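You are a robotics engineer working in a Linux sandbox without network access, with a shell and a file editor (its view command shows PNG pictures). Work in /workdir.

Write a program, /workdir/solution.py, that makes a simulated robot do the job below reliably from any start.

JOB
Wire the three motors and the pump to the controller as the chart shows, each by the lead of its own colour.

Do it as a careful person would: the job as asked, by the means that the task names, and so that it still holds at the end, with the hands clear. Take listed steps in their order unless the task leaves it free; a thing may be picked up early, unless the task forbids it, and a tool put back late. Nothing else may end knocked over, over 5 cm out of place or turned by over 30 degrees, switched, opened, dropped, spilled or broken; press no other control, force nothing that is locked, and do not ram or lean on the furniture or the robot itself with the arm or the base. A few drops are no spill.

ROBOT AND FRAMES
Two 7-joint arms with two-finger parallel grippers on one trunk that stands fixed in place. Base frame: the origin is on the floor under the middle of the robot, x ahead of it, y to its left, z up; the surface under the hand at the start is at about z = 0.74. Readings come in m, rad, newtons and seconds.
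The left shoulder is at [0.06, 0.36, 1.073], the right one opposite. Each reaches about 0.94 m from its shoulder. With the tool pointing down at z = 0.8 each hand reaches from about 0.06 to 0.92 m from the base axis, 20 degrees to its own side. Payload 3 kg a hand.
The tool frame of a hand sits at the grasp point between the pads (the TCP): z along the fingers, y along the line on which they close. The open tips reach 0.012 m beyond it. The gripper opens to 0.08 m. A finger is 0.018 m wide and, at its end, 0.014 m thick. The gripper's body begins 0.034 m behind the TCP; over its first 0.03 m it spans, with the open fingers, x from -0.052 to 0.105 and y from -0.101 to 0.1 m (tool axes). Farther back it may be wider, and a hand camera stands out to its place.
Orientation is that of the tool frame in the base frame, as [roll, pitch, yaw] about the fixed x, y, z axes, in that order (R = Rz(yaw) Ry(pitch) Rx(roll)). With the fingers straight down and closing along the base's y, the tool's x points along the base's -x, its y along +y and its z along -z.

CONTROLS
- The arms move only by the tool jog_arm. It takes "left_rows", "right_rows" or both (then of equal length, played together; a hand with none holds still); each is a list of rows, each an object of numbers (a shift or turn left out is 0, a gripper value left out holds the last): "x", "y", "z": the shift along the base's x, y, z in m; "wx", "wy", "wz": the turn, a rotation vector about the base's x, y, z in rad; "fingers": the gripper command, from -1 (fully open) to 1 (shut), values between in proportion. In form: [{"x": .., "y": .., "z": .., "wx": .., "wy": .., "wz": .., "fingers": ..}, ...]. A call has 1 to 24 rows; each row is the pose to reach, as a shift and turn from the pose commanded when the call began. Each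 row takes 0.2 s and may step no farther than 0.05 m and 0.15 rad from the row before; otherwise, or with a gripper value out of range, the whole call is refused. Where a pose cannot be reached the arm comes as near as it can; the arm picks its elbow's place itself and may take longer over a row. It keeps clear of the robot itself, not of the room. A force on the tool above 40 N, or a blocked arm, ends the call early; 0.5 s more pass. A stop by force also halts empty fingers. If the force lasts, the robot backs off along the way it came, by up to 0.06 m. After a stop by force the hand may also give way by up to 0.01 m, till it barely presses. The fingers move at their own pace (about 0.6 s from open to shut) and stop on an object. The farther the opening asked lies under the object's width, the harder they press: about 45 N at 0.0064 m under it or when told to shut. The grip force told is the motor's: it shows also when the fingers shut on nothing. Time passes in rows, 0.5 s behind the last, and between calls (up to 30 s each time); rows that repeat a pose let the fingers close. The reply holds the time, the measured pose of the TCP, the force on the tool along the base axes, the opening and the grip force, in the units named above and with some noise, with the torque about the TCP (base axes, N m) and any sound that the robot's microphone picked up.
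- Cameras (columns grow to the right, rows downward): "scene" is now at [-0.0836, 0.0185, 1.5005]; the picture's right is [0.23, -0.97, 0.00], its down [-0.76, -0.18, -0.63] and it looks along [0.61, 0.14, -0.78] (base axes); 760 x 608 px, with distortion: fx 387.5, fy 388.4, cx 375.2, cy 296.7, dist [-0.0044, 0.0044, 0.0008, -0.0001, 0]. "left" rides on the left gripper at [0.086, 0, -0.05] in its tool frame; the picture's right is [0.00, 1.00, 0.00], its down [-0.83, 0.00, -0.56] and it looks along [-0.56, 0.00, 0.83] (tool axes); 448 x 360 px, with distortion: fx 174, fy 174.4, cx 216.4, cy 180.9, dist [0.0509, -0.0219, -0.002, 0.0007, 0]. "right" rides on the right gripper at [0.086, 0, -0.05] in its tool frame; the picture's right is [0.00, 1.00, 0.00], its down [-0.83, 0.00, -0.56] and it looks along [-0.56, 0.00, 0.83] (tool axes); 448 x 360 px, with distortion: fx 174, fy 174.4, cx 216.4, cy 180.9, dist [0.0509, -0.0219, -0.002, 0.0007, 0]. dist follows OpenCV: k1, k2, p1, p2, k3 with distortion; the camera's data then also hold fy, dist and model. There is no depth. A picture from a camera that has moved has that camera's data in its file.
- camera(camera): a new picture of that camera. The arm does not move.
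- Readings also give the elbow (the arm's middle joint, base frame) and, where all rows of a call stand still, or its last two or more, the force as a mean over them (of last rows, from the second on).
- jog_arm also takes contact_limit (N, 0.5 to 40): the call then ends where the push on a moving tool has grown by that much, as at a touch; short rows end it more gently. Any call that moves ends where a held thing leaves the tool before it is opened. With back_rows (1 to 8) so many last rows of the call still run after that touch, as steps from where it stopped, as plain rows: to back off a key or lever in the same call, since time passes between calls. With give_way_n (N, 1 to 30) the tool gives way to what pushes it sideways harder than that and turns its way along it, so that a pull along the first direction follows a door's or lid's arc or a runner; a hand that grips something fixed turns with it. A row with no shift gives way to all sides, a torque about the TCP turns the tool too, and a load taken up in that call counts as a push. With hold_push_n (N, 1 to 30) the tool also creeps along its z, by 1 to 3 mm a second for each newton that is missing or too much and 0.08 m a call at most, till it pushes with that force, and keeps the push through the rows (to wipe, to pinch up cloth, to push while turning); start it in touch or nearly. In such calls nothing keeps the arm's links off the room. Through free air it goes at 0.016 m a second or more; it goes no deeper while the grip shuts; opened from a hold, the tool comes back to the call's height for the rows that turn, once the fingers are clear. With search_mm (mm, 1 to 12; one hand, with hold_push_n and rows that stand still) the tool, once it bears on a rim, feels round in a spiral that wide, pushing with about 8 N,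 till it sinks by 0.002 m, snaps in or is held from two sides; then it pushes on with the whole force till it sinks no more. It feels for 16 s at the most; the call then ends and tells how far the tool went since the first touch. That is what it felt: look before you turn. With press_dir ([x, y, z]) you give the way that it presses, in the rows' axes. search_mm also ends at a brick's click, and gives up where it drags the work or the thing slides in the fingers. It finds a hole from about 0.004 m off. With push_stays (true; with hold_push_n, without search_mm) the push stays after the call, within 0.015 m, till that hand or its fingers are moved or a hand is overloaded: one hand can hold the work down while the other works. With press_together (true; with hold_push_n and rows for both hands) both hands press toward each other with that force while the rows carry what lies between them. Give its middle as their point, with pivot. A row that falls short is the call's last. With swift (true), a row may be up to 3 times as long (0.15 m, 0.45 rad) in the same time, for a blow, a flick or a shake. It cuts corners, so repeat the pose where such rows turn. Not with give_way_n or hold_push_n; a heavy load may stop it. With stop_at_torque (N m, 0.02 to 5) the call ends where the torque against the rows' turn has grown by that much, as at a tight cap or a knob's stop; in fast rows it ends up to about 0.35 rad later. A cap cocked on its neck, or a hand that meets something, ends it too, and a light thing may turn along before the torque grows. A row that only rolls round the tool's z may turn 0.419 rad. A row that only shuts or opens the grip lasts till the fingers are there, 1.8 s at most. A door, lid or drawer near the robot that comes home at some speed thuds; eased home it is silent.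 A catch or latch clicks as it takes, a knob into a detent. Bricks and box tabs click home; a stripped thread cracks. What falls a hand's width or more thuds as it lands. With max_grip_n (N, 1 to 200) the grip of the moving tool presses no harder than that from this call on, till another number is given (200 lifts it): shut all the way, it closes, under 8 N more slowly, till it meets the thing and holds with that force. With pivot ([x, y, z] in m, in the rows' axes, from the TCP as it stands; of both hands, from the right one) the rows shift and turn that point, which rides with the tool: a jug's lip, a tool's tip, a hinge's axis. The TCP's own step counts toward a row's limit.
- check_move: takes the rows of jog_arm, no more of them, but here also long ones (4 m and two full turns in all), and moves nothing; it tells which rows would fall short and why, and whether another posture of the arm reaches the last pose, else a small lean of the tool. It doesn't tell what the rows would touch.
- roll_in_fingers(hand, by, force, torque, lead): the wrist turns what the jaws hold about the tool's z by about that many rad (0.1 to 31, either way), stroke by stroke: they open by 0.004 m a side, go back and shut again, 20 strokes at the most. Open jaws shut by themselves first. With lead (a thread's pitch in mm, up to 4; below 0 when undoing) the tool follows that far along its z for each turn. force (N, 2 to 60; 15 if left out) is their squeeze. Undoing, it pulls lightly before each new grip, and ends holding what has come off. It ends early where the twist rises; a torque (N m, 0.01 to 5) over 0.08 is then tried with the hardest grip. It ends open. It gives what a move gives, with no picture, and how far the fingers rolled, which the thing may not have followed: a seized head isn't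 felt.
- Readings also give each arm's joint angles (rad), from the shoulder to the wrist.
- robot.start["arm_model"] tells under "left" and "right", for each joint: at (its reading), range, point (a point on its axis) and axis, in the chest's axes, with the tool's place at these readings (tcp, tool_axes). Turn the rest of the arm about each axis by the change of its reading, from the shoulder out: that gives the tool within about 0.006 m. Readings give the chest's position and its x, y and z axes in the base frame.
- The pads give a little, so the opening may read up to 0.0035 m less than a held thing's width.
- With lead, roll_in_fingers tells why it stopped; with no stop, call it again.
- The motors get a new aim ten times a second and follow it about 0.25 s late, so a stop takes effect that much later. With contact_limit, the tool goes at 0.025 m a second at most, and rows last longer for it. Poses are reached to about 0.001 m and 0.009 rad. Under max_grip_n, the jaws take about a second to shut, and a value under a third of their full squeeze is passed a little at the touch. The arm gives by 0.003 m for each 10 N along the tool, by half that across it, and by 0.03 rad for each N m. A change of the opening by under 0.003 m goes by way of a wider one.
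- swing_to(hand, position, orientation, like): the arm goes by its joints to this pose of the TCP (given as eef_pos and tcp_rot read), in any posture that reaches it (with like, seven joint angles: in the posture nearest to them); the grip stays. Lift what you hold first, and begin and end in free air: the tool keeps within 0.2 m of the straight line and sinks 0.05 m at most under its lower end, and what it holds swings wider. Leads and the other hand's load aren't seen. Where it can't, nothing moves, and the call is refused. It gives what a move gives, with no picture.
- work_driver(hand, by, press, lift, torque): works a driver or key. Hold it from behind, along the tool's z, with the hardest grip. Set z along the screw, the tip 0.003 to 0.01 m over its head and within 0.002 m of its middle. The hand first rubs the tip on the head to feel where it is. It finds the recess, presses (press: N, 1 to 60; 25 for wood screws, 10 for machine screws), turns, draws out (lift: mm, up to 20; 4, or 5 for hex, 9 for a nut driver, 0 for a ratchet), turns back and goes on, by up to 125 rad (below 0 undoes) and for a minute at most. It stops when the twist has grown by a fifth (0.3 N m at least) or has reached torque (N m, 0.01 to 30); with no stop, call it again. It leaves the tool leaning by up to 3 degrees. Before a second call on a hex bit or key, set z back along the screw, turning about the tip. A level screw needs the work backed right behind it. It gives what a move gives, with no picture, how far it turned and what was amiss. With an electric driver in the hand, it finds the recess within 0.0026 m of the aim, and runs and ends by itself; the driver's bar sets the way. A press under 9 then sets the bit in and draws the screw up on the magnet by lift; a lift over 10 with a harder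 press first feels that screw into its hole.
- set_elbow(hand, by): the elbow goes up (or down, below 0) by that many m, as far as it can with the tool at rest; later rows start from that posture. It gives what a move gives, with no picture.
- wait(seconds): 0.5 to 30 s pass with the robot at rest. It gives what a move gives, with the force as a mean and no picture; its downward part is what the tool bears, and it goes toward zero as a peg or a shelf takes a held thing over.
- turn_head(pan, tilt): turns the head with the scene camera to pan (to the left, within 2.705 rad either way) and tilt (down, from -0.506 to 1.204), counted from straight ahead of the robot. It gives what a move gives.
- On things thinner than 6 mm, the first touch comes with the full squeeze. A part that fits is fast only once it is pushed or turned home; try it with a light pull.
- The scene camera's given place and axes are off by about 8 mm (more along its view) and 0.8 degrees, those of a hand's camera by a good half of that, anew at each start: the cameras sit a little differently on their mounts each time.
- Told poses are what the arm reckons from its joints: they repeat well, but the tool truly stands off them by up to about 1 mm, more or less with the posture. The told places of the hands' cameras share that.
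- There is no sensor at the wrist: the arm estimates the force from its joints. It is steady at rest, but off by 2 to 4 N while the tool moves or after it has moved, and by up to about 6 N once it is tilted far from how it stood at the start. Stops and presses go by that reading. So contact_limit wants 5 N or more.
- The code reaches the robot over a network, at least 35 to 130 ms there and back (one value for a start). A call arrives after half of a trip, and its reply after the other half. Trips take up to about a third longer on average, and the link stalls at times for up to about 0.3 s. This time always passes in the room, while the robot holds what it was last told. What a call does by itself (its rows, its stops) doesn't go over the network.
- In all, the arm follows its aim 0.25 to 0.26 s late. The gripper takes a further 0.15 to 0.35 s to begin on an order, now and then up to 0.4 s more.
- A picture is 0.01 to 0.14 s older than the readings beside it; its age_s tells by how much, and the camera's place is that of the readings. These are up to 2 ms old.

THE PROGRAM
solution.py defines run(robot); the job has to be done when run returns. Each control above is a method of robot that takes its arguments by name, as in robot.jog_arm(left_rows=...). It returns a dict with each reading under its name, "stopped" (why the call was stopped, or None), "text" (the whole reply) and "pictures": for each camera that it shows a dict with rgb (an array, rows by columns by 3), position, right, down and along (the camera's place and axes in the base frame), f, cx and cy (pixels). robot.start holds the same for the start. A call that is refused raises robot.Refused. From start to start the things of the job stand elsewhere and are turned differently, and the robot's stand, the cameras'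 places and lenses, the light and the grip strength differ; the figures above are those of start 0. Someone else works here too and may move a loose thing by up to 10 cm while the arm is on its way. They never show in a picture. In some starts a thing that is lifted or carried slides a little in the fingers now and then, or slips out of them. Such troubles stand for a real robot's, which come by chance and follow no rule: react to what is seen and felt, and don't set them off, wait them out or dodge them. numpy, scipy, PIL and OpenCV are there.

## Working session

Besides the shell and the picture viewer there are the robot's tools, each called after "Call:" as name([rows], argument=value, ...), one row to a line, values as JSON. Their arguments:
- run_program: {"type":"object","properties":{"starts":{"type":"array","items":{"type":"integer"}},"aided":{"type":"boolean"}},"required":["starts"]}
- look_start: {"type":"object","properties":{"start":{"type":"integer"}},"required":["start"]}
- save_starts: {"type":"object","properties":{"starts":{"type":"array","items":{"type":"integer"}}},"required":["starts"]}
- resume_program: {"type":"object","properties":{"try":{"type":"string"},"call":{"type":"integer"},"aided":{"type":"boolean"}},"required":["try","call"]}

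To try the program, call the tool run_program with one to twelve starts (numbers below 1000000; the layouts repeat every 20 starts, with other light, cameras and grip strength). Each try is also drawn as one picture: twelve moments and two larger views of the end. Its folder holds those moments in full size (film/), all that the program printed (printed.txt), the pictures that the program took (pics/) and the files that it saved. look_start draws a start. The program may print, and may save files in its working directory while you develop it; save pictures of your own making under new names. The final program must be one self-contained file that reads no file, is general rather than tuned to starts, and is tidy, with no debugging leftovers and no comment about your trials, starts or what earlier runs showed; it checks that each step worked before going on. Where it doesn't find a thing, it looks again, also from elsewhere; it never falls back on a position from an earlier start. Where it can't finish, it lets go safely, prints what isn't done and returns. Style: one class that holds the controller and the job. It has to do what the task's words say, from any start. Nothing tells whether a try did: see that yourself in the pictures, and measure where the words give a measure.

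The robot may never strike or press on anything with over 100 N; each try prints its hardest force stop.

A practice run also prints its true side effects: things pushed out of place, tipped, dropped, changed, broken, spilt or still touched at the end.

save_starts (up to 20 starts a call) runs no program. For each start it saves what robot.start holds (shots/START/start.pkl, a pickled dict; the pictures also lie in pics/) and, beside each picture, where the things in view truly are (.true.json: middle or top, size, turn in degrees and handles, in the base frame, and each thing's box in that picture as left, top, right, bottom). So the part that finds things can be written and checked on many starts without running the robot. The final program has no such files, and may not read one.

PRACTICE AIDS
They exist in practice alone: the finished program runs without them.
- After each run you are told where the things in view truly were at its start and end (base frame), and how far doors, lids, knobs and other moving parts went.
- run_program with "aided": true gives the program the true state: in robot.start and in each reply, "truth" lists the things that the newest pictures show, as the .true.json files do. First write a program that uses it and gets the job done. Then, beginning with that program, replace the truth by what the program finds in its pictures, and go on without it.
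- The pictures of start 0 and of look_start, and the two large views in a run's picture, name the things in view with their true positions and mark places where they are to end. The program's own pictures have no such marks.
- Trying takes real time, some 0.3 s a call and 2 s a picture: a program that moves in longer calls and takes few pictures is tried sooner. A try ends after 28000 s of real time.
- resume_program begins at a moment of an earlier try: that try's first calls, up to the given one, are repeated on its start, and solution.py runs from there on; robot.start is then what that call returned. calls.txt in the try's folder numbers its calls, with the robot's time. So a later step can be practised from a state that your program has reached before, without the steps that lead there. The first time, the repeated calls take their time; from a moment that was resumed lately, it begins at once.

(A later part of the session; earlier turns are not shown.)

```bash
cd /workdir && cat src/b_control.py src/x_dev.py src/z_run.py
```

```text
# ---------------------------------------------------------------- the hand

# Points on the gripper's body, its camera and one finger, in the tool frame.
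PALM = np.vstack([lattice([[-0.021, -0.102, -0.034], [0.021, 0.102, -0.034]], 0.012),
                  lattice([[-0.032, -0.104, -0.064], [0.032, 0.104, -0.064]], 0.07),
                  lattice([[-0.052, -0.016, -0.064], [-0.021, 0.016, -0.034]], 0.016),
                  lattice([[0.077, -0.012, -0.056], [0.095, 0.012, -0.044]], 0.012),
                  lattice([[0.033, -0.012, -0.059], [0.105, 0.012, -0.059]], 0.012)])
FINGER = np.vstack([lattice([[-0.009, 0.0, 0.0], [0.009, 0.014, 0.012]], 0.007),
                    lattice([[-0.01, 0.0, -0.026], [0.01, 0.026, -0.013]], 0.013)])
WRIST_RANGE = 2.85


def other_hand(hand):
    return "left" if hand == "right" else "right"


def both_fingers(points, opening):
    one = points + [0, opening / 2, 0]
    return np.vstack([one, one * [1, -1, 1]])


def tool_frame(pose):
    return Record(centre=pose[:3], axes=tool_axes(pose))


def is_clear(pose, opening, obstacles, margin=0.002):
    """Whether the hand at a pose keeps off all obstacles, given as pairs of a frame and a box."""
    points = in_world(tool_frame(pose), np.vstack([PALM, both_fingers(FINGER, opening)]))
    margins = margin + min(2 * margin, 0.003) * (np.arange(len(points)) < len(PALM))
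    return all((box_distance(box, in_frame(thing, points)) > margins).all() for thing, box in obstacles)


def tip_depth(tilt):
    """How far the fingertips reach below the TCP."""
    return 0.012 * np.cos(tilt) + 0.009 * abs(np.sin(tilt))


def shoulder(hand):
    return np.array([0.06, 0.36 * SIDE[hand], 1.073])


def spare_reach(hand, pose):
    """How much farther the arm could comfortably stretch at a pose."""
    along = tool_axes(pose)[:, 2]
    span = pose[:3] - 0.207 * along - shoulder(hand)
    across = np.linalg.norm(span - (span @ along) * along) - 0.088
    return 0.695 - np.hypot(across, span @ along)


def wrist_middle(hand, point):
    return yaw_of(point - shoulder(hand)) - 0.785 * SIDE[hand]


def wrist_yaw(hand, point, yaw):
    """The same direction as yaw within the wrist's range, or None."""
    turn = wrapped(yaw - wrist_middle(hand, point))
    return wrist_middle(hand, point) + turn if abs(turn) < WRIST_RANGE else None


def within_reach(hand, pose):
    """The pose, drawn toward the shoulder and turned back as far as need be."""
    for _ in range(100):
        if spare_reach(hand, pose) > 0:
            break
        pose = shifted(pose, 0.005 * heading(yaw_of(shoulder(hand) - pose[:3])))
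    middle = wrist_middle(hand, pose[:3])
    return np.r_[pose[:3], np.clip(pose[3], middle - WRIST_RANGE, middle + WRIST_RANGE), pose[4]]


def make_grip(turn, skew, tilt, along, floor, opening, widths, cost):
    """A way to hold a lying plug.

    The tool is turned from the nose by `turn` plus `skew` and stands `along` the plug from
    its middle, with the fingertips `floor` over the bench. The fingers come down at
    `opening`, and a good hold reads an opening within `widths`.
    """
    sweep = lattice([[-0.009, 0, 0.012], [0.009, 0.004 + opening / 2, 0.012]], 0.003)
    gap = lattice([[-0.009, -opening / 2, 0.012], [0.009, opening / 2, 0.012]], 0.002)
    return Record(turn=turn, skew=skew, tilt=tilt, along=along, floor=floor, opening=opening,
                  widths=widths, cost=cost, soles=both_fingers(sweep, 0.02), gap=gap)


def square_grips(skews=(0,), floors=(0.002,), openings=(0.034,), setbacks=(0,)):
    """Grips across the plug's width that leave its nose free, the best first."""
    grips = []
    stances = ((0, 0.18, 0), (0, 0.05, 0.3), (0, 0.3, 0.4), (0, 0.45, 3),
               (np.pi, -0.3, 0.8), (np.pi, -0.45, 1.6), (np.pi, -0.65, 4))
    for (turn, tilt, cost), skew, floor, opening, back in itertools.product(stances, skews, floors, openings, setbacks):
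        along = -0.0035 - 0.009 * abs(np.sin(tilt)) - back
        cost += 5 * abs(skew) + (300 + 1000 * abs(tilt)) * (floor - 0.002) + 80 * (0.034 - opening) + 300 * abs(back)
        grips.append(make_grip(turn, skew, tilt, along, floor, opening, (0.0155, 0.0195), cost))
    return sorted(grips, key=attrgetter("cost"))


def pinching_grips():
    """Grips that serve only to move a plug: by its length, or by two opposite corners."""
    grips = []
    for turn, tilt in itertools.product((np.pi / 2, -np.pi / 2), (0, 0.3, -0.3, 0.55, -0.55)):
        for skew, opening in itertools.product((0, 0.18, -0.18), (0.038, 0.031)):
            cost = 2 + abs(tilt) + 5 * abs(skew) + 60 * (0.038 - opening)
            grips.append(make_grip(turn, skew, tilt, 0, 0.0112 - 0.003 * abs(tilt), opening, (0.021, 0.035), cost))
        for skew, floor in itertools.product((0.5, -0.5, 0.7, -0.7), (0.002, 0.0045)):
            grips.append(make_grip(turn, skew, tilt, 0.004, floor, 0.052, (0.0155, 0.04), 4 + abs(tilt) + 200 * floor))
    return grips


def cable_grips():
    """Grips on a lying cable, the best first."""
    stances = itertools.product((0, np.pi), (0, 0.35, -0.35, 0.7, -0.7), (0, 0.25, -0.25))
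    grips = [make_grip(turn, skew, tilt, 0, 0.001, 0.024 + 0.015 * abs(skew), (0.0015, 0.01), abs(skew) + abs(tilt))
             for turn, skew, tilt in stances]
    return sorted(grips, key=attrgetter("cost"))


def leans_badly(pitch, grip):
    """Whether a grip on a plug that lies at this pitch would make the hand lean badly at a socket."""
    return pitch != 0 and (grip.turn not in (0, np.pi) or not 0.05 < abs(grip.tilt) + pitch < 0.6)


def grip_pose(hand, plug, grip):
    """The tool pose for a grip on a level plug, or None where the arm cannot take it."""
    point = plug.centre + grip.along * heading(plug.yaw) + (grip.floor + tip_depth(grip.tilt) + BODY[0, 2]) * UP
    yaw = wrist_yaw(hand, point, plug.yaw + grip.turn + grip.skew)
    if yaw is not None and spare_reach(hand, np.r_[point, yaw, grip.tilt]) > 0:
        return np.r_[point, yaw, grip.tilt]
    return None


PLAIN_GRIPS = square_grips()
SEATED_GRIP = square_grips(openings=(0.023,))[0]
SQUARE_GRIPS = square_grips((0, 0.17, -0.17, 0.3, -0.3), (0.002, 0.005), (0.034, 0.028, 0.024), (0, 0.0025, -0.002))
CARRYING_GRIPS = sorted(SQUARE_GRIPS + pinching_grips(), key=attrgetter("cost"))
CABLE_GRIPS = cable_grips()


class Wiring:
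    """The arms' controller and the wiring job."""

    def __init__(self, robot):
        self.robot = robot
        self.reply = robot.start
        self.pose = {hand: np.zeros(5) for hand in SIDE}
        self.axes = {}
        for hand in SIDE:
            self.adopt_measured(hand)
        self.mount = dict.fromkeys(SIDE, np.zeros(6))
        self.balance = {}
        self.latched = 0
        self.pops = 0
        self.stand = None
        self.inward = None
        self.grid = None
        self.sockets = []
        self.active = None
        self.plugs = []
        self.overview = None
        self.steps = dict.fromkeys(COLOURS, 0)
        self.trouble = dict.fromkeys(COLOURS, 0)
        self.lifts_left = dict.fromkeys(COLOURS, 2)
        self.held_pitch = 0.0
        self.current = None
        self.misses = []

    # ------------------------------------------------------------ control

    def take(self, reply):
        """Keep a reply's readings, and count the plugs heard to snap in or to pop out."""
        self.reply = {**self.reply, **reply}
        sounds = " ".join(line for line in reply["text"].splitlines() if line.startswith("heard"))
        self.pops += sounds.count("pop")
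        self.latched += sounds.count("snap") - sounds.count("pop")
        return reply

    def tool(self, hand):
        """The measured tool frame."""
        return Record(centre=np.array(self.reply[hand + "_eef_pos"]),
                      axes=Rotation.from_euler("xyz", self.reply[hand + "_tcp_rot"]).as_matrix())

    def opening(self, hand):
        return self.reply[hand + "_opening"]

    def adopt_measured(self, hand):
        tool = self.tool(hand)
        ahead, yaw = -tool.axes[:, 0], self.pose[hand][3]
        self.pose[hand] = np.r_[tool.centre, yaw + wrapped(yaw_of(ahead) - yaw), np.arcsin(ahead[2])]
        self.axes[hand] = tool.axes

    def jog(self, hand, poses, opening=None, **options):
        """Play poses as the rows of one call; true if the arm got to the last."""
        rows, turn = [], Rotation.identity()
        for pose in poses:
            step = (Rotation.from_matrix(tool_axes(pose) @ self.axes[hand].T) * turn.inv()).as_rotvec()
            turn = Rotation.from_rotvec(step * 0.145 / max(np.linalg.norm(step), 0.145)) * turn
            values = np.r_[pose[:3] - self.pose[hand][:3], turn.as_rotvec()].tolist()
            rows.append(dict(zip(("x", "y", "z", "wx", "wy", "wz"), values)))
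            if opening is not None:
                rows[-1]["fingers"] = float(np.clip(1 - opening / 0.04, -1, 1))
        self.take(self.robot.jog_arm(**{hand + "_rows": rows}, **options))
        if self.reply["stopped"] or "hold_push_n" in options or "out of reach" in self.reply["text"]:
            self.adopt_measured(hand)
        else:
            self.pose[hand], self.axes[hand] = np.array(poses[-1]), turn.as_matrix() @ self.axes[hand]
        return not self.reply["stopped"] and np.linalg.norm((self.pose[hand] - poses[-1])[:3]) < 0.005

    def move(self, hand, *waypoints, speed=0.2, **options):
        """Go through the waypoints in straight lines; true if nothing stopped the arm."""
        poses = [self.pose[hand]]
        for goal in waypoints:
            change = goal - poses[-1]
            rows = max(np.linalg.norm(change[:3]) / (0.2 * speed), np.linalg.norm(change[3:]) / 0.12, 1)
            poses += list(np.linspace(poses[-1], goal, int(np.ceil(rows)) + 1)[1:])
        return all(self.jog(hand, poses[first:first + 22], **options) for first in range(1, len(poses), 22))

    def is_off(self, hand):
        """Whether the measured pose differs noticeably from the one asked for."""
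        tool = self.tool(hand)
        return (np.linalg.norm(tool.centre - self.pose[hand][:3]) > 0.0007
                or Rotation.from_matrix(tool.axes.T @ self.axes[hand]).magnitude() > 0.01)

    def glide(self, hand, *waypoints, **options):
        """A move through free air that ends at rest and on its goal."""
        if not self.move(hand, *waypoints, **options):
            return False
        if self.is_off(hand):
            self.take(self.robot.wait(seconds=0.5))
        if self.is_off(hand):
            self.adopt_measured(hand)
            return self.move(hand, waypoints[-1], speed=0.05)
        return True

    def travel(self, hand, goal, height=0.105, **options):
        """Go to a pose by a way that keeps above the leads and the devices."""
        start = self.pose[hand]
        way = [np.r_[pose[:2], max(pose[2], BENCH_Z + height), pose[3:]] for pose in (start, goal)]
        return self.glide(hand, *way, goal, **options)

    def rise(self, hand, height, **options):
        return self.glide(hand, shifted(self.pose[hand], height * UP), speed=0.06, **options)

    def grip(self, hand, opening, force=200):
        return self.jog(hand, [self.pose[hand]], opening, max_grip_n=force)

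    def is_twisted(self, hand):
        """Whether the upper arm or the forearm has rolled far from its easy posture."""
        angles = self.reply[hand + "_joint angles"]
        return max(abs(angles[2]), abs(angles[4])) > 1.3

    def untwist(self, hand, pose):
        """Swing an arm that is high in the air to a pose, into its easy posture."""
        orientation = Rotation.from_matrix(tool_axes(pose)).as_euler("xyz")
        self.take(self.robot.swing_to(hand=hand, position=pose[:3].tolist(), orientation=orientation.tolist(),
                                      like=list(map(float, self.robot.start[hand + "_joint angles"]))))
        self.pose[hand] = pose
        self.adopt_measured(hand)

    def park(self, hand):
        """Take an empty hand aside, and untwist its arm there."""
        pose = np.array([0.36, 0.58 * SIDE[hand], BENCH_Z + 0.27, 0, 0])
        self.travel(hand, pose)
        if self.is_twisted(hand):
            self.untwist(hand, pose)

    def use(self, hand):
        """Give the bench to one hand."""
        if self.active != hand:
            self.park(other_hand(hand))
            self.active = hand

    def look(self, camera):
        picture = self.take(self.robot.camera(camera=camera))["pictures"][camera]
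        rgb = picture["rgb"].astype(np.float32) / 255
        if camera not in self.balance:
            gains = WOOD / wood_colour(rgb)
            self.balance[camera] = np.float32(gains / gains[1])
        rgb *= self.balance[camera]
        matrix = np.array([[picture["f"], 0, picture["cx"]],
                           [0, picture.get("fy", picture["f"]), picture["cy"]], [0, 0, 1.0]])
        view = Record(rgb=rgb, layers=colour_layers(rgb), matrix=matrix,
                      dist=np.array(picture.get("dist", np.zeros(5)), float), **vars(camera_frame(picture)))
        return nudged(view, self.mount[camera])

    def look_from(self, hand, pose):
        if self.is_twisted(hand):
            self.park(hand)
        self.travel(hand, within_reach(hand, pose), opening=0.08)
        return self.look(hand)

    # ------------------------------------------------------------ the sockets

    def at_stand(self, gap, left, height, yaw=0.0, tilt=0.0):
        """A tool pose by its gap to the sockets' faces, its place along them and its height."""
        point = in_world(self.stand, np.array([-gap, left, height]))
        return np.r_[point, yaw + yaw_of(self.stand.axes[:, 0]), tilt]

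    def set_stand(self):
        """Lay the stand's frame on the bench under the sockets, with x leading into them."""
        centres = np.array([socket.centre for socket in self.sockets])
        slope = np.polyfit(centres[:, 1], centres[:, 0], 1)[0]
        self.stand = Record(centre=centres.mean(0) - SOCKET_HEIGHT * UP, axes=turned(-np.arctan(slope)))
        self.inward = self.stand.axes[:, 0]
        points = lattice(WORK_AREA, 0.001)
        self.grid = in_world(self.stand, points.reshape(len(np.unique(points[:, 0])), -1, 3))
        for socket in self.sockets:
            socket.axes = self.stand.axes

    @staticmethod
    def socket_row(blobs):
        """Two sockets of each colour among the blobs that stand in one row, from right to left."""
        centres = np.array([blob.centre for blob in blobs])
        row = []
        for a, b in itertools.combinations(centres, 2):
            if abs(a[1] - b[1]) > max(0.2, 2 * abs(a[0] - b[0])):
                off = np.abs((centres - a) @ heading(yaw_of(b - a) + np.pi / 2))
                row = max(row, [blob for blob, miss in zip(blobs, off) if miss < 0.03], key=len)
        sockets = []
        for colour in COLOURS:
            rest = np.array([blob.centre for blob in row if blob.colour == colour])
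            for _ in range(2):
                if not len(rest):
                    return []
                apart = np.abs(rest[:, 1, None] - rest[:, 1])
                apart = apart[(apart < 0.025).sum(1).argmax()]
                sockets.append(Record(colour=colour, centre=np.median(rest[apart < 0.025], axis=0),
                                      places={}, pushed=False, filled=False, cover=0.0))
                rest = rest[apart > 0.06]
        return sorted(sockets, key=lambda socket: socket.centre[1])

    def find_stand(self):
        blobs = []
        for x, y, height in ((0.47, 0.16, 0.17), (0.53, 0.24, 0.15), (0.42, 0.05, 0.15), (0.55, 0.05, 0.2)):
            for hand, side in SIDE.items():
                self.use(hand)
                blobs += frame_blobs(self.look_from(hand, np.array([x, side * y, BENCH_Z + height, 0, 0.45])))
            self.sockets = self.socket_row(blobs)
            if self.sockets:
                self.set_stand()
                return True
        return False

    def measure_sockets(self, hand):
        """Calibrate a hand's camera and measure the sockets that this hand can serve."""
        self.use(hand)
        side = SIDE[hand]
        ordered = self.sockets[::side]
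        outer = np.mean([in_frame(self.stand, socket.centre)[1] for socket in ordered[6:]])
        views = []
        for aside in (0.0, 0.03, -0.03):
            for gap, left, height, yaw, tilt in (
                    (0.10, outer, 0.13, 0, 0.1), (0.08, outer, 0.09, -0.3 * side, 0.45),
                    (0.09, 0.07 * side, 0.12, -0.8 * side, 0.25), (0.08, 0, 0.085, 0, 0.5),
                    (0.07, 0, 0.13, 0, -0.1), (0.09, -0.04 * side, 0.12, 0.8 * side, 0.25)):
                views.append(self.look_from(hand, self.at_stand(gap, left + aside, height, yaw, tilt)))
            mount, centres, sightings = adjust(views, ordered)
            if min(sightings[2:]) >= 2:
                self.mount[hand] = mount
                for socket, centre in zip(ordered[2:], centres[2:]):
                    socket.places[hand] = centre
                return True
        return False

    def survey_stand(self):
        for _ in range(2):
            self.mount = dict.fromkeys(self.mount, np.zeros(6))
            if self.find_stand() and all(self.measure_sockets(hand) for hand in ("right", "left")):
                for socket in self.sockets:
                    socket.centre = np.mean(list(socket.places.values()), axis=0)
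                self.set_stand()
                return True
        return False



import pickle,time
class Dev(Wiring):
    def log(s,*a): print('#%d'%s.n,*a)
    def __init__(s,robot):
        s.n=0;s.truth=None;s.quiet=False;s.marks=[];s.info='';s.q=np.zeros(2)
        class P:
            def __getattr__(_,k):
                f=getattr(robot,k)
                if not callable(f) or k=='Refused': return f
                def g(**kw):
                    try: r=f(**kw)
                    except robot.Refused as e: s.log('   ~ REFUSED',k,str(e)[:200]);raise
                    s.n+=1
                    if r.get('truth'): s.truth=r['truth']
                    hs=[l[:150] if l.startswith('heard') else 'SHORT '+l.split('can: ')[-1][:110] for l in r['text'].splitlines() if l.startswith('heard') or 'short' in l]
                    st=str(r['stopped']).split('): ',1)[-1][:60]
                    if st.startswith('the force on the tool changed'): st='touch'
                    if k=='swing_to': s.log('   ~ SWING',np.round(s.reply[kw['hand']+'_joint angles'],1),np.round(r[kw['hand']+'_joint angles'],1))
                    if (r['stopped'] or hs) and not (s.quiet and st[:20] in 'touch|None|it sank and bears again' and hs in ([],['heard: snap'])): s.log('   ~',st,hs or '',s.rel(np.array(r[s.active+'_eef_pos']),3) if s.stand and s.active+'_eef_pos' in r else '')
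                    return r
                return g
        super().__init__(P())
    def rel(s,p,n=2): return '('+','.join('%.0f'%x for x in (in_frame(s.stand,p[:3])*[-1e3,1e3,1e3])[:n])+')'
    def ps(s,p): return '%s%s%.0f'%(p.colour[0],s.rel(p.centre),np.degrees(p.yaw))+('/%.2f'%p.score if p.score<1.15 else '')
    def true(s,c,p):
        T=[t for t in s.truth or [] if t['name']==c+' plug']
        return min(T,key=lambda t:np.linalg.norm(t['centre']-p)) if T else None
    def survey_stand(s):
        ok=super().survey_stand()
        if ok: s.log('stand',s.stand.centre,np.degrees(yaw_of(s.stand.axes[:,0])).round(2),'L-R',(np.mean([k.places['left']-k.places['right'] for k in s.sockets[2:6]],0)*1e3).round(1))
        return ok
    def survey_plugs(s):
        n=s.n;super().survey_plugs();s.marks.append(n);s.log('S',' '.join(map(s.ps,sorted(s.plugs,key=lambda p:p.colour))),'' if len(s.plugs)==len(s.open_sockets()) else 'MISSING')
    def inspect_sockets(s):
        super().inspect_sockets();s.log('I',' '.join(k.colour[0]+'%.2f'%k.cover if k.pushed else '.' for k in s.sockets),'latched',s.latched)

    def close_on(s,p,g):
        s.shut=-1;ok=super().close_on(p,g);k=g.grip
        s.log(' grasp %s %s t%.0f%s ti%.2f%s%s c%.1f%s'%(s.current[0],g.hand[0].upper(),np.degrees(k.turn),' s%.2f'%k.skew if k.skew else '',k.tilt,' fl%.0f'%(k.floor*1e3) if k.floor>.003 else '',' op%.0f'%(k.opening*1e3) if k.opening!=.034 else '',getattr(g,'cost',0),' e%.0f'%((g.entry-g.pose)[:3]@heading(g.pose[3])*1e3) if g.entry is not g.pose else ''),s.rel(g.pose),'%.1f'%(s.opening(g.hand)*1e3) if ok else 'FAILED %.1f'%s.shut);return ok
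    def grip(s,hand,opening,**k):
        r=super().grip(hand,opening,**k)
        if opening==0: s.shut=s.opening(hand)*1e3
        return r
    def aim(s,plug,*a):
        g=super().aim(plug,*a)
        if not g: s.log(' AIM','no grasp' if plug.confirmed else 'not seen',s.ps(plug))
        return g
    def lay_down(s,grasp,pose,*a):
        s.log(' lay',s.rel(pose));s.quiet=True;super().lay_down(grasp,pose,*a);s.quiet=False
    def lay_out(s,grasp,socket):
        s.log(' layout',s.rel(s.landing(s.mate(socket),.17)));return super().lay_out(grasp,socket)
    def begin_again(s,socket):
        s.log(' UNPLUG',socket.colour);return super().begin_again(socket)
    def pull_out(s,c,*a):
        s.log(' PULL',c);r=super().pull_out(c,*a);s.log(' PULL',r,s.rel(s.pose[s.active]));return r
    def may_lift(s,c):
        r=super().may_lift(c)
        if not r: s.log(' NOLIFT',s.lifts_left[c])
        return r
    def desc(s,p): return '[%.1f %.1f %.1f %.0f]'%(*in_frame(s.meant,p.centre)*1e3,np.degrees(pitch_between(s.meant,p)))
    def held_plug(s,hand,guess):
        p=super().held_plug(hand,guess);m=carried(s.meant,ORIGIN,s.tool(hand));t=s.true(p.colour,m.centre)
        s.info='f%.2f%s%s'%(p.fit,' SNAG' if p.snagged else '',s.desc(p))+(' T[%.1f %.1f %.1f %d]'%(*in_frame(m,np.array(t['centre']))*1e3,90-t.get('tilt',0)) if t else '');return p
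    def true_seat(s,g,socket):
        s.meant=carried(s.home(g.hand,socket),tool_frame(g.seat),ORIGIN);r=super().true_seat(g,socket)
        if r is None: s.log('  UNSOUND',s.info,s.rel(s.pose[g.hand],3))
        return r

    def push_home(s,hand,seat,*a):
        s.quiet=True;ok=super().push_home(hand,seat,*a);s.quiet=False;q=s.reply[hand+'_joint angles'];s.log('  push' if ok else '  push FAILED','[%.1f %.1f %.1f]'%tuple((s.tool(hand).centre-seat[:3])*1e3),s.info,'q %.1f %.1f'%(q[2],q[4]));return ok
    def run(s):
        try: super().run()
        finally:
            for k in s.sockets: vars(k).pop('grasp',0)
            pickle.dump(dict(marks=s.marks,mount=s.mount,balance=s.balance,stand=s.stand,sockets=s.sockets),open('data.pkl','wb'))
            s.log('end');print(' '*2500)


def run(robot):
    np.set_printoptions(precision=3,suppress=True,linewidth=200)
    Dev(robot).run()


def run(robot):
    Wiring(robot).run()
```

```bash
cd /workdir && sed -n 1,300p src/c_job.py
```

```text
    def open_sockets(self, colour=None):
        return [socket for socket in self.sockets if not socket.filled and colour in (None, socket.colour)]

    def mate(self, socket):
        """The socket at the other end of the same lead."""
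        return next(other for other in self.sockets if other.colour == socket.colour and other is not socket)

    def home(self, hand, socket):
        """The plug as it sits in a socket, by the measure of one hand."""
        return Record(colour=socket.colour, centre=socket.places[hand] - BODY[1, 0] * self.inward,
                      axes=self.stand.axes, yaw=yaw_of(self.inward))

    # ------------------------------------------------------------ finding plugs

    def inspect_sockets(self):
        """See which of the plugs that were pushed home sit there."""
        for hand, group in (("right", self.sockets[:2]), ("right", self.sockets[2:6]), ("left", self.sockets[6:])):
            doubtful = [socket for socket in group if socket.pushed]
            middle = np.mean([in_frame(self.stand, socket.centre)[1] for socket in group])
            for aside in (0, 0.04, -0.04):
                if doubtful:
                    self.use(hand)
                    view = self.look_from(hand, self.at_stand(0.05, middle + aside, 0.13, tilt=-0.1))
                    for socket in doubtful:
                        socket.cover = mouth_cover(view, self.home(hand, socket))
                        socket.filled = socket.cover > 0.55
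                    doubtful = [socket for socket in doubtful if not socket.filled]

    def survey_plugs(self):
        """Look over the bench, from more places and from nearer as long as a loose plug is missing."""
        places = [(0.11, left, 0.18) for left in (0, 0.17, -0.17)]
        places += itertools.product((0.03, 0.15), (0.09, -0.09), [0.115])
        found = []
        for count, place in enumerate(places):
            view = self.look_from(self.active, self.at_stand(*place, tilt=-0.2))
            if count == 0:
                self.overview = view
            found += [plug for plug in find_plugs(view, self.grid)
                      if plug.score > (0.82 if in_frame(self.stand, plug.centre)[0] < -0.03 else 1.05)]
            self.plugs = []
            for plug in sorted(found, key=attrgetter("score"), reverse=True):
                rivals = [apart(plug, other) for other in self.plugs if other.colour == plug.colour]
                if len(rivals) < len(self.open_sockets(plug.colour)) and min(rivals, default=1) > 0.014:
                    self.plugs.append(plug)
            if sum(plug.score > (1.15 if count < 2 else 0.95) for plug in self.plugs) == len(self.open_sockets()):
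                break

    def find_again(self, view, plug):
        """Update a plug from a new picture; false if it is no longer about there."""
        for span in (6, 20):
            seen = match_plug(view, plug.colour, plug.centre, span)
            if seen.score > (1.25 if span < 10 else 0.87) and min(self.plugs, key=lambda p: apart(p, seen)) is plug:
                vars(plug).update(vars(match_plug(view, plug.colour, seen.centre, 6)))
                return True
        return False

    # ------------------------------------------------------------ planning

    def devices(self):
        return [(self.stand, box) for box in DEVICES]

    def obstacles(self, target):
        """All that the hand has to keep off while it takes the target."""
        boxes = self.devices() + [(socket, SEATED) for socket in self.sockets if socket.filled]
        return boxes + [(plug, box) for plug in self.plugs if plug is not target for box in (BODY, NOSE, BOOT)]

    def seat_pose(self, hand, plug, grip, socket):
        """The tool pose that has the plug home in the socket, or None if the arm cannot get there."""
        home, square = self.home(hand, socket), Record(**{**vars(grip), "skew": 0})
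        seat, start = grip_pose(hand, home, square), grip_pose(hand, plug, grip)
        if seat is None or abs(seat[3] - start[3] - wrapped(home.yaw - plug.yaw)) > 1:
            return None
        return seat if is_clear(seat, 0.018, self.devices(), 0.001) else None

    def cables_at(self, plug, cables, pose, points, heights):
        """The share of tool points that would come down on a cable at any of the heights."""
        flat = in_world(tool_frame(pose), points) * [1, 1, 0]
        layers = flat + (self.stand.centre[2] + np.array(heights))[:, None, None] * UP
        return sample(cables, project(plug.view, layers)).mean()

    def entry(self, plug, grasp, cables, obstacles):
        """Where to lower the fingers so that they brush other cables aside, and what that way costs."""
        grip = grasp.grip

        def overhang(pose):
            if in_frame(self.stand, pose[:3])[0] < -0.12:
                return 0.0
            return 40 * self.cables_at(plug, cables, pose, np.vstack([grip.gap, grip.soles]), [0.02, 0.035])

        best, over_plug = grasp.pose, grip.gap[np.abs(grip.gap[:, 1]) < 0.009]
        least = (overhang(best) + 40 * self.cables_at(plug, cables, best, over_plug, [0.014])
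                 + 10 * self.cables_at(plug, cables, best, grip.gap, [0.014]))
        for way in (1, -1):
            for distance in np.arange(0.01, 0.055, 0.01):
                pose, cost = shifted(grasp.pose, way * distance * heading(grasp.pose[3])), 0.5 + 60 * distance
                if cost > least or spare_reach(grasp.hand, pose) < 0 or not is_clear(pose, grip.opening, obstacles):
                    break
                cost += overhang(pose) + 90 * self.cables_at(plug, cables, pose, grip.gap, [0.003, 0.014, 0.03])
                if cost < least:
                    best, least = pose, cost
        return best, least

    def best_grasp(self, plug, grips, obstacles, socket=None, margin=0.002, like=None):
        """The cheapest clear grasp; with a socket, one from which the plug can be pushed into it."""
        cables, best, least = stray_cables(plug), None, np.inf
        misses = [miss for miss in self.misses if miss.colour == plug.colour and apart(miss, plug) < 0.02]
        for grip, hand in itertools.product(grips, socket.places if socket else SIDE):
            if grip.cost >= least:
                break
            pose = grip_pose(hand, plug, grip)
            seat = self.seat_pose(hand, plug, grip, socket) if socket and pose is not None else pose
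            if seat is None:
                continue
            cost = grip.cost + 0.1 * (hand != self.active)
            cost += sum(miss.cost for miss in misses if miss.applies(grip))
            cost += 20 * max(0.0, 0.025 - min(spare_reach(hand, pose), spare_reach(hand, seat)))
            cost += 2 * bool(like and (hand != like.hand or abs(pose[3] - like.pose[3]) > 1))
            cost += self.cables_at(plug, cables, pose, grip.soles, [0.003]) * (40 if grip.floor < 0.004 else 3)
            lowest = in_frame(self.stand, in_world(tool_frame(pose), PALM))[:, 2].min()
            if cost < least and lowest > 0.008 and is_clear(pose, grip.opening, obstacles, margin):
                grasp = Record(hand=hand, grip=grip, pose=pose, seat=seat)
                grasp.entry, risk = self.entry(plug, grasp, cables, obstacles)
                grasp.cost = cost + risk
                if grasp.cost < least:
                    best, least = grasp, grasp.cost
        return best

    def plan_grasp(self, plug, socket=None, like=None):
        """A grasp for wiring the plug to a socket or, without one, just for moving it."""
        grips = SQUARE_GRIPS if socket else CARRYING_GRIPS
        return self.best_grasp(plug, grips, self.obstacles(plug), socket, like=like)

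    def seated_grasp(self, socket, goal):
        """A grasp of the plug in a socket by a hand that can push it into the goal, or None."""
        for hand in (self.active, other_hand(self.active)):
            if hand in socket.places and hand in goal.places:
                pose, seat = (grip_pose(hand, self.home(hand, place), SEATED_GRIP) for place in (socket, goal))
                if pose is not None and seat is not None:
                    return Record(hand=hand, grip=SEATED_GRIP, pose=pose, entry=pose, seat=seat)
        return None

    def clutter(self, spot, length, width):
        """The share of the ground round a spot that is not bare bench."""
        ground = in_world(spot, lattice([[-length, -width, -0.004], [length, width, -0.004]], 0.002))
        return 1 - sample(self.overview.layers["wood"], project(self.overview, ground[None])).mean()

    def free_spot(self, plug, socket, grasp):
        """The tool pose at which the grasp can lay the plug to be wired from there, or None."""
        obstacles = self.obstacles(plug)
        twins = [other for other in self.plugs if other.colour == plug.colour and other is not plug]
        bend, spots = bend_of(plug), []
        for centre in in_world(self.stand, lattice([[-0.23, -0.27, 0.007], [-0.095, 0.33, 0.007]], 0.015)):
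            yaw = plug.yaw + np.clip(wrapped(yaw_of(centre - bend) - plug.yaw), -0.6, 0.6)
            spot = Record(colour=plug.colour, centre=centre, axes=turned(yaw), yaw=yaw, view=self.overview)
            crossed = any(in_frame(twin, centre)[1] * in_frame(twin, plug.centre)[1] < 0 for twin in twins)
            spot.cost = (0.5 * apart(spot, plug) + abs(LEAD_LENGTH / 2 - np.linalg.norm(centre - bend))
                         + self.clutter(spot, 0.024, 0.03) + 0.15 * crossed)
            if all(apart(spot, other) > (0.025 if other is plug else 0.05) for other in self.plugs):
                spots.append(spot)
        for spot in sorted(spots, key=attrgetter("cost")):
            pose = grip_pose(grasp.hand, spot, grasp.grip)
            if (pose is not None and abs(pose[3] - grasp.pose[3]) < 1
                    and is_clear(pose, grasp.grip.opening, obstacles, 0.006)
                    and self.best_grasp(spot, PLAIN_GRIPS, obstacles, socket, margin=0.014)):
                return pose
        return None

    def landing(self, thing, gap):
        """A clear place on the bench, about abreast of a thing and so far in front of the sockets."""
        aim = np.array([-gap, np.clip(in_frame(self.stand, thing.centre)[1], -0.29, 0.29), 0.007])
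        spots = [Record(centre=in_world(self.stand, aim + shift), axes=self.stand.axes, miss=np.linalg.norm(shift))
                 for shift in lattice([[-0.02, -0.08, 0], [0.02, 0.08, 0]], 0.02)]
        return min(spots, key=lambda spot: self.clutter(spot, 0.045, 0.05) + 0.5 * spot.miss).centre

    # ------------------------------------------------------------ handling

    def is_empty(self, hand):
        """Whether the shut fingers have lost their plug."""
        return self.opening(hand) < 0.004

    def holds(self, grasp):
        return grasp.grip.widths[0] < self.opening(grasp.hand) < grasp.grip.widths[1]

    def holds_edgewise(self, hand):
        return abs(self.opening(hand) - 2 * BODY[1, 2]) < 0.0015

    def let_go(self, hand, opening):
        self.grip(hand, max(opening, self.opening(hand) + 0.005))
        self.rise(hand, 0.04)

    def note_miss(self, plug, cost, applies=bool):
        """Make some grips, or all of them, dearer on a plug for as long as it lies there."""
        self.misses.append(Record(colour=plug.colour, centre=plug.centre, applies=applies, cost=cost))

    def close_on(self, plug, grasp):
        """Lower the open fingers at the entry, go to the grasp and shut them; true if they hold."""
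        hand, opening = grasp.hand, grasp.grip.opening
        self.use(hand)
        if self.travel(hand, shifted(grasp.entry, 0.025 * UP), LOOK_HEIGHT, opening=opening):
            sweep = [shifted(pose, max(0.002 - grasp.grip.floor, 0) * UP) for pose in (grasp.entry, grasp.pose)]
            self.move(hand, *sweep, grasp.pose, contact_limit=8)
        if np.linalg.norm(self.tool(hand).centre - grasp.pose[:3]) < 0.003:
            self.grip(hand, 0)
            if self.holds(grasp) or self.holds_edgewise(hand):
                return True
        self.note_miss(plug, 3, lambda grip: grip.widths == grasp.grip.widths)
        self.let_go(hand, opening)
        return False

    def aim(self, plug, socket, grasp):
        """Plan a grasp anew after a close look from above it; None if the plug or the grasp is gone."""
        for _ in range(3):
            self.use(grasp.hand)
            above = grasp.pose[:3] * [1, 1, 0] + 0.025 * heading(grasp.pose[3]) + (BENCH_Z + LOOK_HEIGHT) * UP
            view = self.look_from(grasp.hand, np.r_[above, grasp.pose[3], min(grasp.pose[4], 0) / 2])
            plug.confirmed = self.find_again(view, plug)
            if not plug.confirmed:
                self.note_miss(plug, 6)
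                return None
            grasp, before = self.plan_grasp(plug, socket, like=grasp), grasp
            if not grasp or (grasp.hand == before.hand and abs(grasp.pose[3] - before.pose[3]) < 1):
                break
        return grasp

    def draw_out(self, plug, grasp):
        """Lift a grasped plug in such a way that cables lying on its nose or its tail slide off."""
        nose, hand = heading(plug.yaw), grasp.hand
        brushed = (grasp.pose - grasp.entry)[:3] @ nose
        spine = project(plug.view, in_world(plug, lattice([[-0.045, 0, 0.005], [0.022, 0, 0.005]], 0.002)[None]))
        crossed = sample(stray_cables(plug), spine)[0] > 0.5
        shifts = [0.01 * UP]
        if brushed > 0.005 or crossed[-9:].any():
            shifts += [0.01 * UP - (max(brushed, 0) + 0.02) * nose]
        shifts += [shifts[-1] + 0.045 * UP]
        if brushed < -0.005 or crossed[:20].any():
            shifts += [0.07 * UP + 0.07 * nose]
        tethers = [socket.centre for socket in self.sockets if socket.filled and socket.colour == plug.colour]
        way = [pose for pose in (shifted(grasp.pose, shift) for shift in shifts)
               if spare_reach(hand, pose) > 0 and is_clear(pose, self.opening(hand), self.obstacles(plug))
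               and all(np.linalg.norm(pose[:3] - tether) < LEAD_LENGTH - 0.07 for tether in tethers)]
        if way:
            self.glide(hand, *way, speed=0.06)

    def lay_down(self, grasp, pose, height):
        """Lay the held plug on the bench at a tool pose; a hand that has lost it only draws back."""
        hand = grasp.hand
        if not self.is_empty(hand):
            self.travel(hand, shifted(pose, 0.015 * UP), height, speed=0.1)
        if not self.is_empty(hand):
            self.move(hand, pose, contact_limit=6)
        self.let_go(hand, grasp.grip.opening)

    def set_aside(self, plug, socket, grasp):
        """Move a grasped plug to where it can be grasped for wiring."""
        spot = self.free_spot(plug, socket, grasp)
        self.lay_down(grasp, grasp.pose if spot is None else spot, 0.05)

    def lay_out(self, grasp, socket):
        """Lift the whole lead by the held plug and lay it down with its free end in the open."""
        hand, landing = grasp.hand, self.landing(self.mate(socket), 0.17)
        turn = 1.7 * np.sign(in_frame(self.mate(socket), socket.centre)[1])
        away = heading(yaw_of(self.inward) + turn)

        def over(distance, height):
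            point = landing + distance * away + height * UP
            return within_reach(hand, np.r_[point, grasp.seat[3] + turn, grasp.seat[4]])

        self.lifts_left[socket.colour] -= 1
        if not (self.glide(hand, shifted(self.pose[hand], 0.1 * UP), over(0, 0.22), speed=0.12)
                and self.move(hand, over(0, LEAD_LENGTH + 0.05), contact_limit=6)):
            if not self.is_empty(hand):
                self.lifts_left[socket.colour] = 0
                self.glide(hand, over(0, 0.12), speed=0.1)
            return
        arc = [over(0.48 * np.sin(angle), 0.48 * np.cos(angle)) for angle in (0.1, 0.4, 0.7, 1.05)]
        if not self.move(hand, *arc, speed=0.1) and not self.reply["stopped"]:
            self.untwist(hand, arc[-1])
        self.glide(hand, over(0.3, 0.1), speed=0.1)

    def held_plug(self, hand, guess):
        """The held plug as the hand's camera sees it; it and the guess are in the tool frame."""
        view, tool = self.look(hand), self.tool(hand)
        freedom, best = [0.006, 0.003, 0.006, 0.01, 0.3, 0.02], None
        for shift, pitch in itertools.product((0, 0.003, -0.003), (0, 0.25, -0.25)):
            start = nudged(carried(guess, ORIGIN, tool), np.array([shift, 0, shift, 0, pitch, 0]))
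            fitted = fit_plug(view, fit_plug(view, start, freedom), freedom)
            if best is None or fitted.fit > best.fit + 0.05:
                best = fitted
            if best.fit > 0.65:
                break
        body = silhouette(view, best, corners(BODY), 0) > 0
        best.snagged = (view.layers["lead"] - view.layers[best.colour])[body].sum() > 0.04 * body.sum()
        # The pads hide a little of the plug's width, which makes it seem farther off than it is.
        best.centre = best.centre + 0.018 * (view.centre - best.centre)
        return carried(best, tool, ORIGIN)

    def true_seat(self, grasp, socket):
        """The seating pose for the plug as it is seen to lie in the fingers; None if it lies badly."""
        home = self.home(grasp.hand, socket)
```

```bash
cd /workdir && sed -n 300,600p src/c_job.py; cat ed.py q.sh l.sh
```

```text
        home = self.home(grasp.hand, socket)
        meant = carried(home, tool_frame(grasp.seat), ORIGIN)
        seen = self.held_plug(grasp.hand, meant)
        self.held_pitch = 0.0
        if seen.snagged or seen.fit < 0.45:
            return None
        offset, self.held_pitch = in_frame(meant, seen.centre), pitch_between(meant, seen)
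        if not -0.2 < abs(grasp.grip.tilt) + self.held_pitch < 0.7 or np.linalg.norm(offset) > 0.009:
            return None
        plug = nudged(meant, np.r_[offset, 0, self.held_pitch, 0])
        for slant in (0, 0.05, -0.05, 0.1, -0.1):
            tool = carried(ORIGIN, plug, nudged(home, np.array([0, 0, NOSE[1, 0] * slant, 0, slant, 0])))
            seat = np.r_[tool.centre, grasp.seat[3], np.arcsin(-tool.axes[2, 0])]
            if is_clear(seat, 0.018, self.devices(), 0.0005):
                return seat
        return None

    def feel_home(self, hand, search_mm):
        """Feel for the socket's mouth with the held plug, and push on until it sinks no more."""
        self.jog(hand, [self.pose[hand]] * 9, hold_push_n=20, search_mm=search_mm, press_dir=self.inward.tolist())

    def push_home(self, hand, seat):
        """Push the held plug into the socket before it; true if it snapped in, else it is drawn back."""
        before = shifted(seat, -0.017 * self.inward)
        latched = self.latched
        if self.glide(hand, shifted(before, 0.025 * UP), before, speed=0.07):
            self.move(hand, shifted(seat, 0.002 * self.inward), speed=0.01, contact_limit=10)
            if not self.is_empty(hand):
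                self.feel_home(hand, search_mm=5)
        if self.latched > latched:
            return True
        self.move(hand, shifted(self.pose[hand], -0.017 * self.inward), speed=0.04)
        return False

    def lay_before(self, grasp, socket):
        """Lay the held plug down in front of its socket, pointing at it."""
        spot = self.landing(socket, 0.14 if self.mate(socket).filled else 0.1)
        pose = shifted(grasp.seat, spot - self.home(grasp.hand, socket).centre)
        pose = within_reach(grasp.hand, pose)
        self.lay_down(grasp, pose, 0.075)

    def connect(self, grasp, socket):
        """Take the held plug to its socket and push it home, or else put it down again."""
        hand = grasp.hand
        waiting = shifted(grasp.seat, self.stand.axes @ [-0.065, 0.035 * SIDE[hand], 0.025])
        for _ in range(2):
            arrived = self.travel(hand, waiting, 0.075, speed=0.12)
            seat = self.true_seat(grasp, socket) if arrived and self.holds(grasp) else None
            if seat is None:
                break
            if self.push_home(hand, seat):
                socket.pushed = socket.filled = True
                self.trouble[socket.colour] = 0
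                self.let_go(hand, SEATED_GRIP.opening)
                return
        self.lay_before(grasp, socket)

    def lift_loop(self, plug, grasp, socket):
        """Lift a half-wired lead's loop clear of the bench's corner, where it could catch."""
        top = bend_of(plug) + 0.05 * heading(plug.yaw) + 0.27 * UP
        if self.near_corner(plug, 0.05) and np.linalg.norm(top - self.mate(socket).centre) < LEAD_LENGTH - 0.05:
            self.move(grasp.hand, within_reach(grasp.hand, np.r_[top, grasp.pose[3:]]),
                      shifted(grasp.seat, 0.16 * UP - 0.1 * self.inward), speed=0.1)

    def press_home(self):
        """Press the plugs in again, the most suspect first, while fewer were heard to latch than are seen."""
        wired = [socket for socket in self.sockets if socket.filled]
        for socket in sorted(wired, key=attrgetter("cover")):
            grasp = self.seated_grasp(socket, socket)
            if self.latched < len(wired) and grasp and self.close_on(socket, grasp):
                self.feel_home(grasp.hand, search_mm=2)
                self.let_go(grasp.hand, SEATED_GRIP.opening)
        self.latched = len(wired)

    def begin_again(self, socket):
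        """Take a lead's one seated plug over to its other socket, which draws out and untwists the loose end."""
        goal = self.mate(socket) if self.seated_grasp(socket, self.mate(socket)) else socket
        grasp = self.seated_grasp(socket, goal)
        if not grasp or not self.close_on(socket, grasp):
            return False
        self.move(grasp.hand, shifted(grasp.pose, -0.015 * self.inward), contact_limit=30)
        self.glide(grasp.hand, shifted(grasp.pose, -0.015 * self.inward),
                   shifted(grasp.pose, 0.025 * UP - 0.02 * self.inward),
                   shifted(grasp.pose, 0.05 * UP - 0.06 * self.inward), speed=0.07)
        socket.pushed = socket.filled = False
        self.lay_out(grasp, goal)
        self.connect(grasp, goal)
        return True

    def pull_out(self, colour, reach):
        """Draw a loose plug to open ground by the cable within so much of it; true if that was done."""
        pulls = [Record(plug=plug, run=run, cost=3 * apart(run, plug) + self.clutter(run, 0.015, 0.025))
                 for plug in self.plugs if plug.colour == colour
                 for run in cable_runs(plug.view, colour, self.grid) if apart(run, plug) < reach]
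        for pull in sorted(pulls, key=attrgetter("cost")):
            grasp = self.best_grasp(pull.run, CABLE_GRIPS, self.obstacles(pull.run))
            if grasp and grasp.cost < 3:
                break
        else:
            return False
        if not self.close_on(pull.run, grasp):
            return False
        goal = shifted(grasp.pose, self.landing(pull.plug, 0.14) - pull.plug.centre + 0.01 * UP)
        self.travel(grasp.hand, within_reach(grasp.hand, goal), 0.035, contact_limit=5)
        self.let_go(grasp.hand, grasp.grip.opening)
        return True

    # ------------------------------------------------------------ the job

    def pairings(self, colour):
        """A lead's loose plugs with the sockets that leave its cable uncrossed, the device's end first."""
        plugs = [plug for plug in self.plugs if plug.colour == colour]
        sockets = self.open_sockets(colour)
        if len(plugs) == 2:
            left = np.cross(UP, plugs[0].axes[:, 0] + plugs[1].axes[:, 0])
            plugs.sort(key=lambda plug: plug.centre @ left)
        pairs = list(zip(plugs, sockets) if len(plugs) == 2 else itertools.product(plugs, sockets))
        return sorted(pairs, key=lambda pair: -apart(pair[1], self.stand))

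    def near_corner(self, plug, margin=0.0):
        """Whether the lead's loop lies far out in front of an end of the stand."""
        gap, left, _ = np.abs(in_frame(self.stand, bend_of(plug)))
        return gap > 0.24 - margin and left > 0.27 - margin

    def lies_awry(self, plug, socket):
        """Whether carrying this plug straight to its socket could swing the lead's other end astray."""
        if self.mate(socket).filled:
            return False
        ends = [other for other in self.plugs if other.colour == plug.colour]
        gaps = [-in_frame(self.stand, end.centre)[0] for end in ends if end is not plug]
        return (self.near_corner(plug) or min(gaps, default=0) < 0.11
                or any(np.linalg.norm(bend_of(end) - socket.centre) > 0.37 for end in ends))

    def crosses(self, upper, lower):
        """Whether the lead of one colour was seen to lie over another's."""
        return lies_over(self.overview, upper, lower, silhouette(self.overview, self.stand, corners(WORK_AREA), 0))

    def may_lift(self, colour):
        """Whether a lead can be lifted whole: one that is woven through a wired lead would knot."""
        woven = any(self.crosses(colour, other) and self.crosses(other, colour)
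                    for other in COLOURS if not self.open_sockets(other))
        return self.lifts_left[colour] > 0 and not woven

    def next_lead(self):
        """The lead to work on: one that lies on top and whose loop will fall on few of the loose plugs."""
        def harm(first, later):
            a, b = (socket.centre - 0.05 * self.inward for socket in self.sockets if socket.colour == first)
            bend = (a + b) / 2 - 0.18 * self.inward
            loop = np.vstack([np.linspace(a, bend, 30), np.linspace(b, bend, 30)])
            covered = sum(np.exp(-(np.linalg.norm((loop - plug.centre)[:, :2], axis=1).min() / 0.05) ** 2)
                          for plug in self.plugs if plug.colour == later)
            lifted = any(self.lies_awry(*pair) for pair in self.pairings(first)[:1])
            under, over = self.crosses(later, first), self.crosses(first, later)
            return covered + 0.7 * under + lifted * (0.3 + 2.5 * (under or over))

        colours = [colour for colour in COLOURS if self.open_sockets(colour)]
        harms = {pair: harm(*pair) for pair in itertools.permutations(colours, 2)}
        order = min(itertools.permutations(colours),
                    key=lambda order: sum(harms[pair] for pair in itertools.combinations(order, 2)))
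        return min(order, key=lambda colour: (self.steps[colour] // 10, colour != self.current))

    def next_step(self, colour):
        """The best step with a lead, if any: to wire one of its plugs (with a target) or to set it aside."""
        steps = []
        for rank, (plug, socket) in enumerate(self.pairings(colour)):
            for target, bias in ((socket, 5 * rank), (None, 5 * rank + 3)):
                grasp = self.plan_grasp(plug, target)
                if grasp:
                    steps.append(Record(plug=plug, socket=socket, target=target, grasp=grasp, cost=grasp.cost + bias))
        for step in sorted(steps, key=attrgetter("cost")):
            if step.target or self.free_spot(step.plug, step.socket, step.grasp) is not None:
                return step
        return None

    def ease_twist(self, step, grasp):
        """Deal with a plug that its twisted cable keeps on its narrow side, and that is held so.

        At first a loose lead is left to be taken by its other end, and the end of a half-wired
        one is laid where its cable lies easy. If that has not helped, the loose lead is laid
        out afresh, and the half-wired one is left to be begun again.
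        """
        plug, half_wired = step.plug, self.mate(step.socket).filled
        self.trouble[plug.colour] += 2
        stubborn = self.trouble[plug.colour] > PATIENCE
        if stubborn if half_wired else not stubborn:
            self.note_miss(plug, 6)
            self.let_go(grasp.hand, grasp.grip.opening)
            return
        self.draw_out(plug, grasp)
        if not step.target:
            self.set_aside(plug, step.socket, grasp)
            return
        if not half_wired:
            self.lay_out(grasp, step.socket)
        self.lay_before(grasp, step.socket)

    def carry_out(self, step, grasp):
        """Wire a grasped plug, or put it down better if it is not held well enough for that."""
        plug, socket = step.plug, step.socket
        if self.holds_edgewise(grasp.hand):
            self.ease_twist(step, grasp)
            return
        self.draw_out(plug, grasp)
        if not step.target or not self.holds(grasp):
            self.set_aside(plug, socket, grasp)
        elif self.true_seat(grasp, socket) is not None:
            if self.mate(socket).filled:
                self.lift_loop(plug, grasp, socket)
            elif self.lies_awry(plug, socket) and self.may_lift(plug.colour):
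                self.lay_out(grasp, socket)
            self.connect(grasp, socket)
        else:
            self.set_aside(plug, socket, grasp)
            plug.centre = np.r_[self.pose[grasp.hand][:2], plug.centre[2]]
            self.note_miss(plug, 1, lambda grip: grip.tilt == grasp.grip.tilt)
            self.note_miss(plug, 5, partial(leans_badly, self.held_pitch))

    def rescue(self, colour, step):
        """Take stronger measures if a lead has no good step or makes no headway; true if any was taken."""
        wired = [socket for socket in self.sockets if socket.colour == colour and socket.filled]
        stuck, stubborn = not step or step.cost > 10, wired and self.trouble[colour] > PATIENCE
        if stuck and not stubborn and self.pull_out(colour, 0.1 if wired else LEAD_LENGTH):
            return True
        return wired and (stuck or stubborn) and self.begin_again(wired[0])

    def advance(self, colour):
        """Take the next step with a lead."""
        step = self.next_step(colour)
        self.current = colour
        self.steps[colour] += 1
        self.trouble[colour] += 1
        if self.rescue(colour, step):
            self.misses = []
            return
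        grasp = step and self.aim(step.plug, step.target, step.grasp)
        if step and step.plug.confirmed and (not grasp or grasp.cost > step.grasp.cost + 2):
            step = self.next_step(colour)
            grasp = step and self.aim(step.plug, step.target, step.grasp)
        if grasp and self.close_on(step.plug, grasp):
            self.carry_out(step, grasp)

    def free_hand(self):
        """Put down whatever the working hand still holds."""
        hand = self.active
        self.take(self.robot.wait(seconds=0.5))
        self.adopt_measured(hand)
        if self.reply[hand + "_finger_force"] > 5:
            gap = -in_frame(self.stand, self.pose[hand][:3])[0]
            self.move(hand, shifted(self.pose[hand], min(gap - 0.12, 0) * self.inward), contact_limit=25)
            self.move(hand, np.r_[self.pose[hand][:2], BENCH_Z + 0.015, self.pose[hand][3:]], contact_limit=6)
            self.let_go(hand, 0.034)

    def wire(self):
        for _ in range(80):
            pops = self.pops
            try:
                self.survey_plugs()
                self.advance(self.next_lead())
            except self.robot.Refused:
                self.free_hand()
            if self.pops > pops or self.steps.get(self.current, 0) % 7 == 6 or not self.open_sockets():
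                self.inspect_sockets()
                self.press_home()
            if all(self.steps[socket.colour] == 20 for socket in self.open_sockets()):
                break

    def run(self):
        if self.survey_stand():
            self.wire()
            for socket in self.open_sockets():
                print(f"Not done: a {socket.colour} socket has no plug in it.")
        else:
            print("Not done: the sockets could not be found.")
        self.park(self.active)
import re
A,B,C,X='src/a_vision.py','src/b_control.py','src/c_job.py','src/x_dev.py'
def sub(f,a,b):
    s=open(f).read();assert s.count(a)==1,(f,a,s.count(a));open(f,'w').write(s.replace(a,b))
def meth(f,name,new):
    s=open(f).read()
    m=re.search(r'^    def %s\(.*?(?=^    def |^    # ---|^    @|^def |\Z)'%name,s,re.S|re.M);assert m,name
    open(f,'w').write(s[:m.start()]+(new.strip('\n')+'\n\n' if new else '')+s[m.end():])
#!/bin/bash
# short report: only the unusual lines of each run of a batch
for d in runs/$1_start*; do f=$d/printed.txt; echo "== ${d#runs/} steps $(grep -c ' S ' $f) layouts $(grep -c layout $f) lays $(grep -c ' lay ' $f) $(grep ' end' $f)"; grep -E "FAILED|PULL|NOLIFT|13\.[0-9]$|UNSOUND|AIM|UNPLUG|MISSING|~|Not done|Error|rror" $f | sed 's/  *$//' | cut -c1-150 | head -${2:-12}; done
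#!/bin/bash
./p.sh $1 | awk -F'[# ]' -v a=$2 -v b=$3 '$2>=a && $2<=b' | cut -c1-${4:-130}
```

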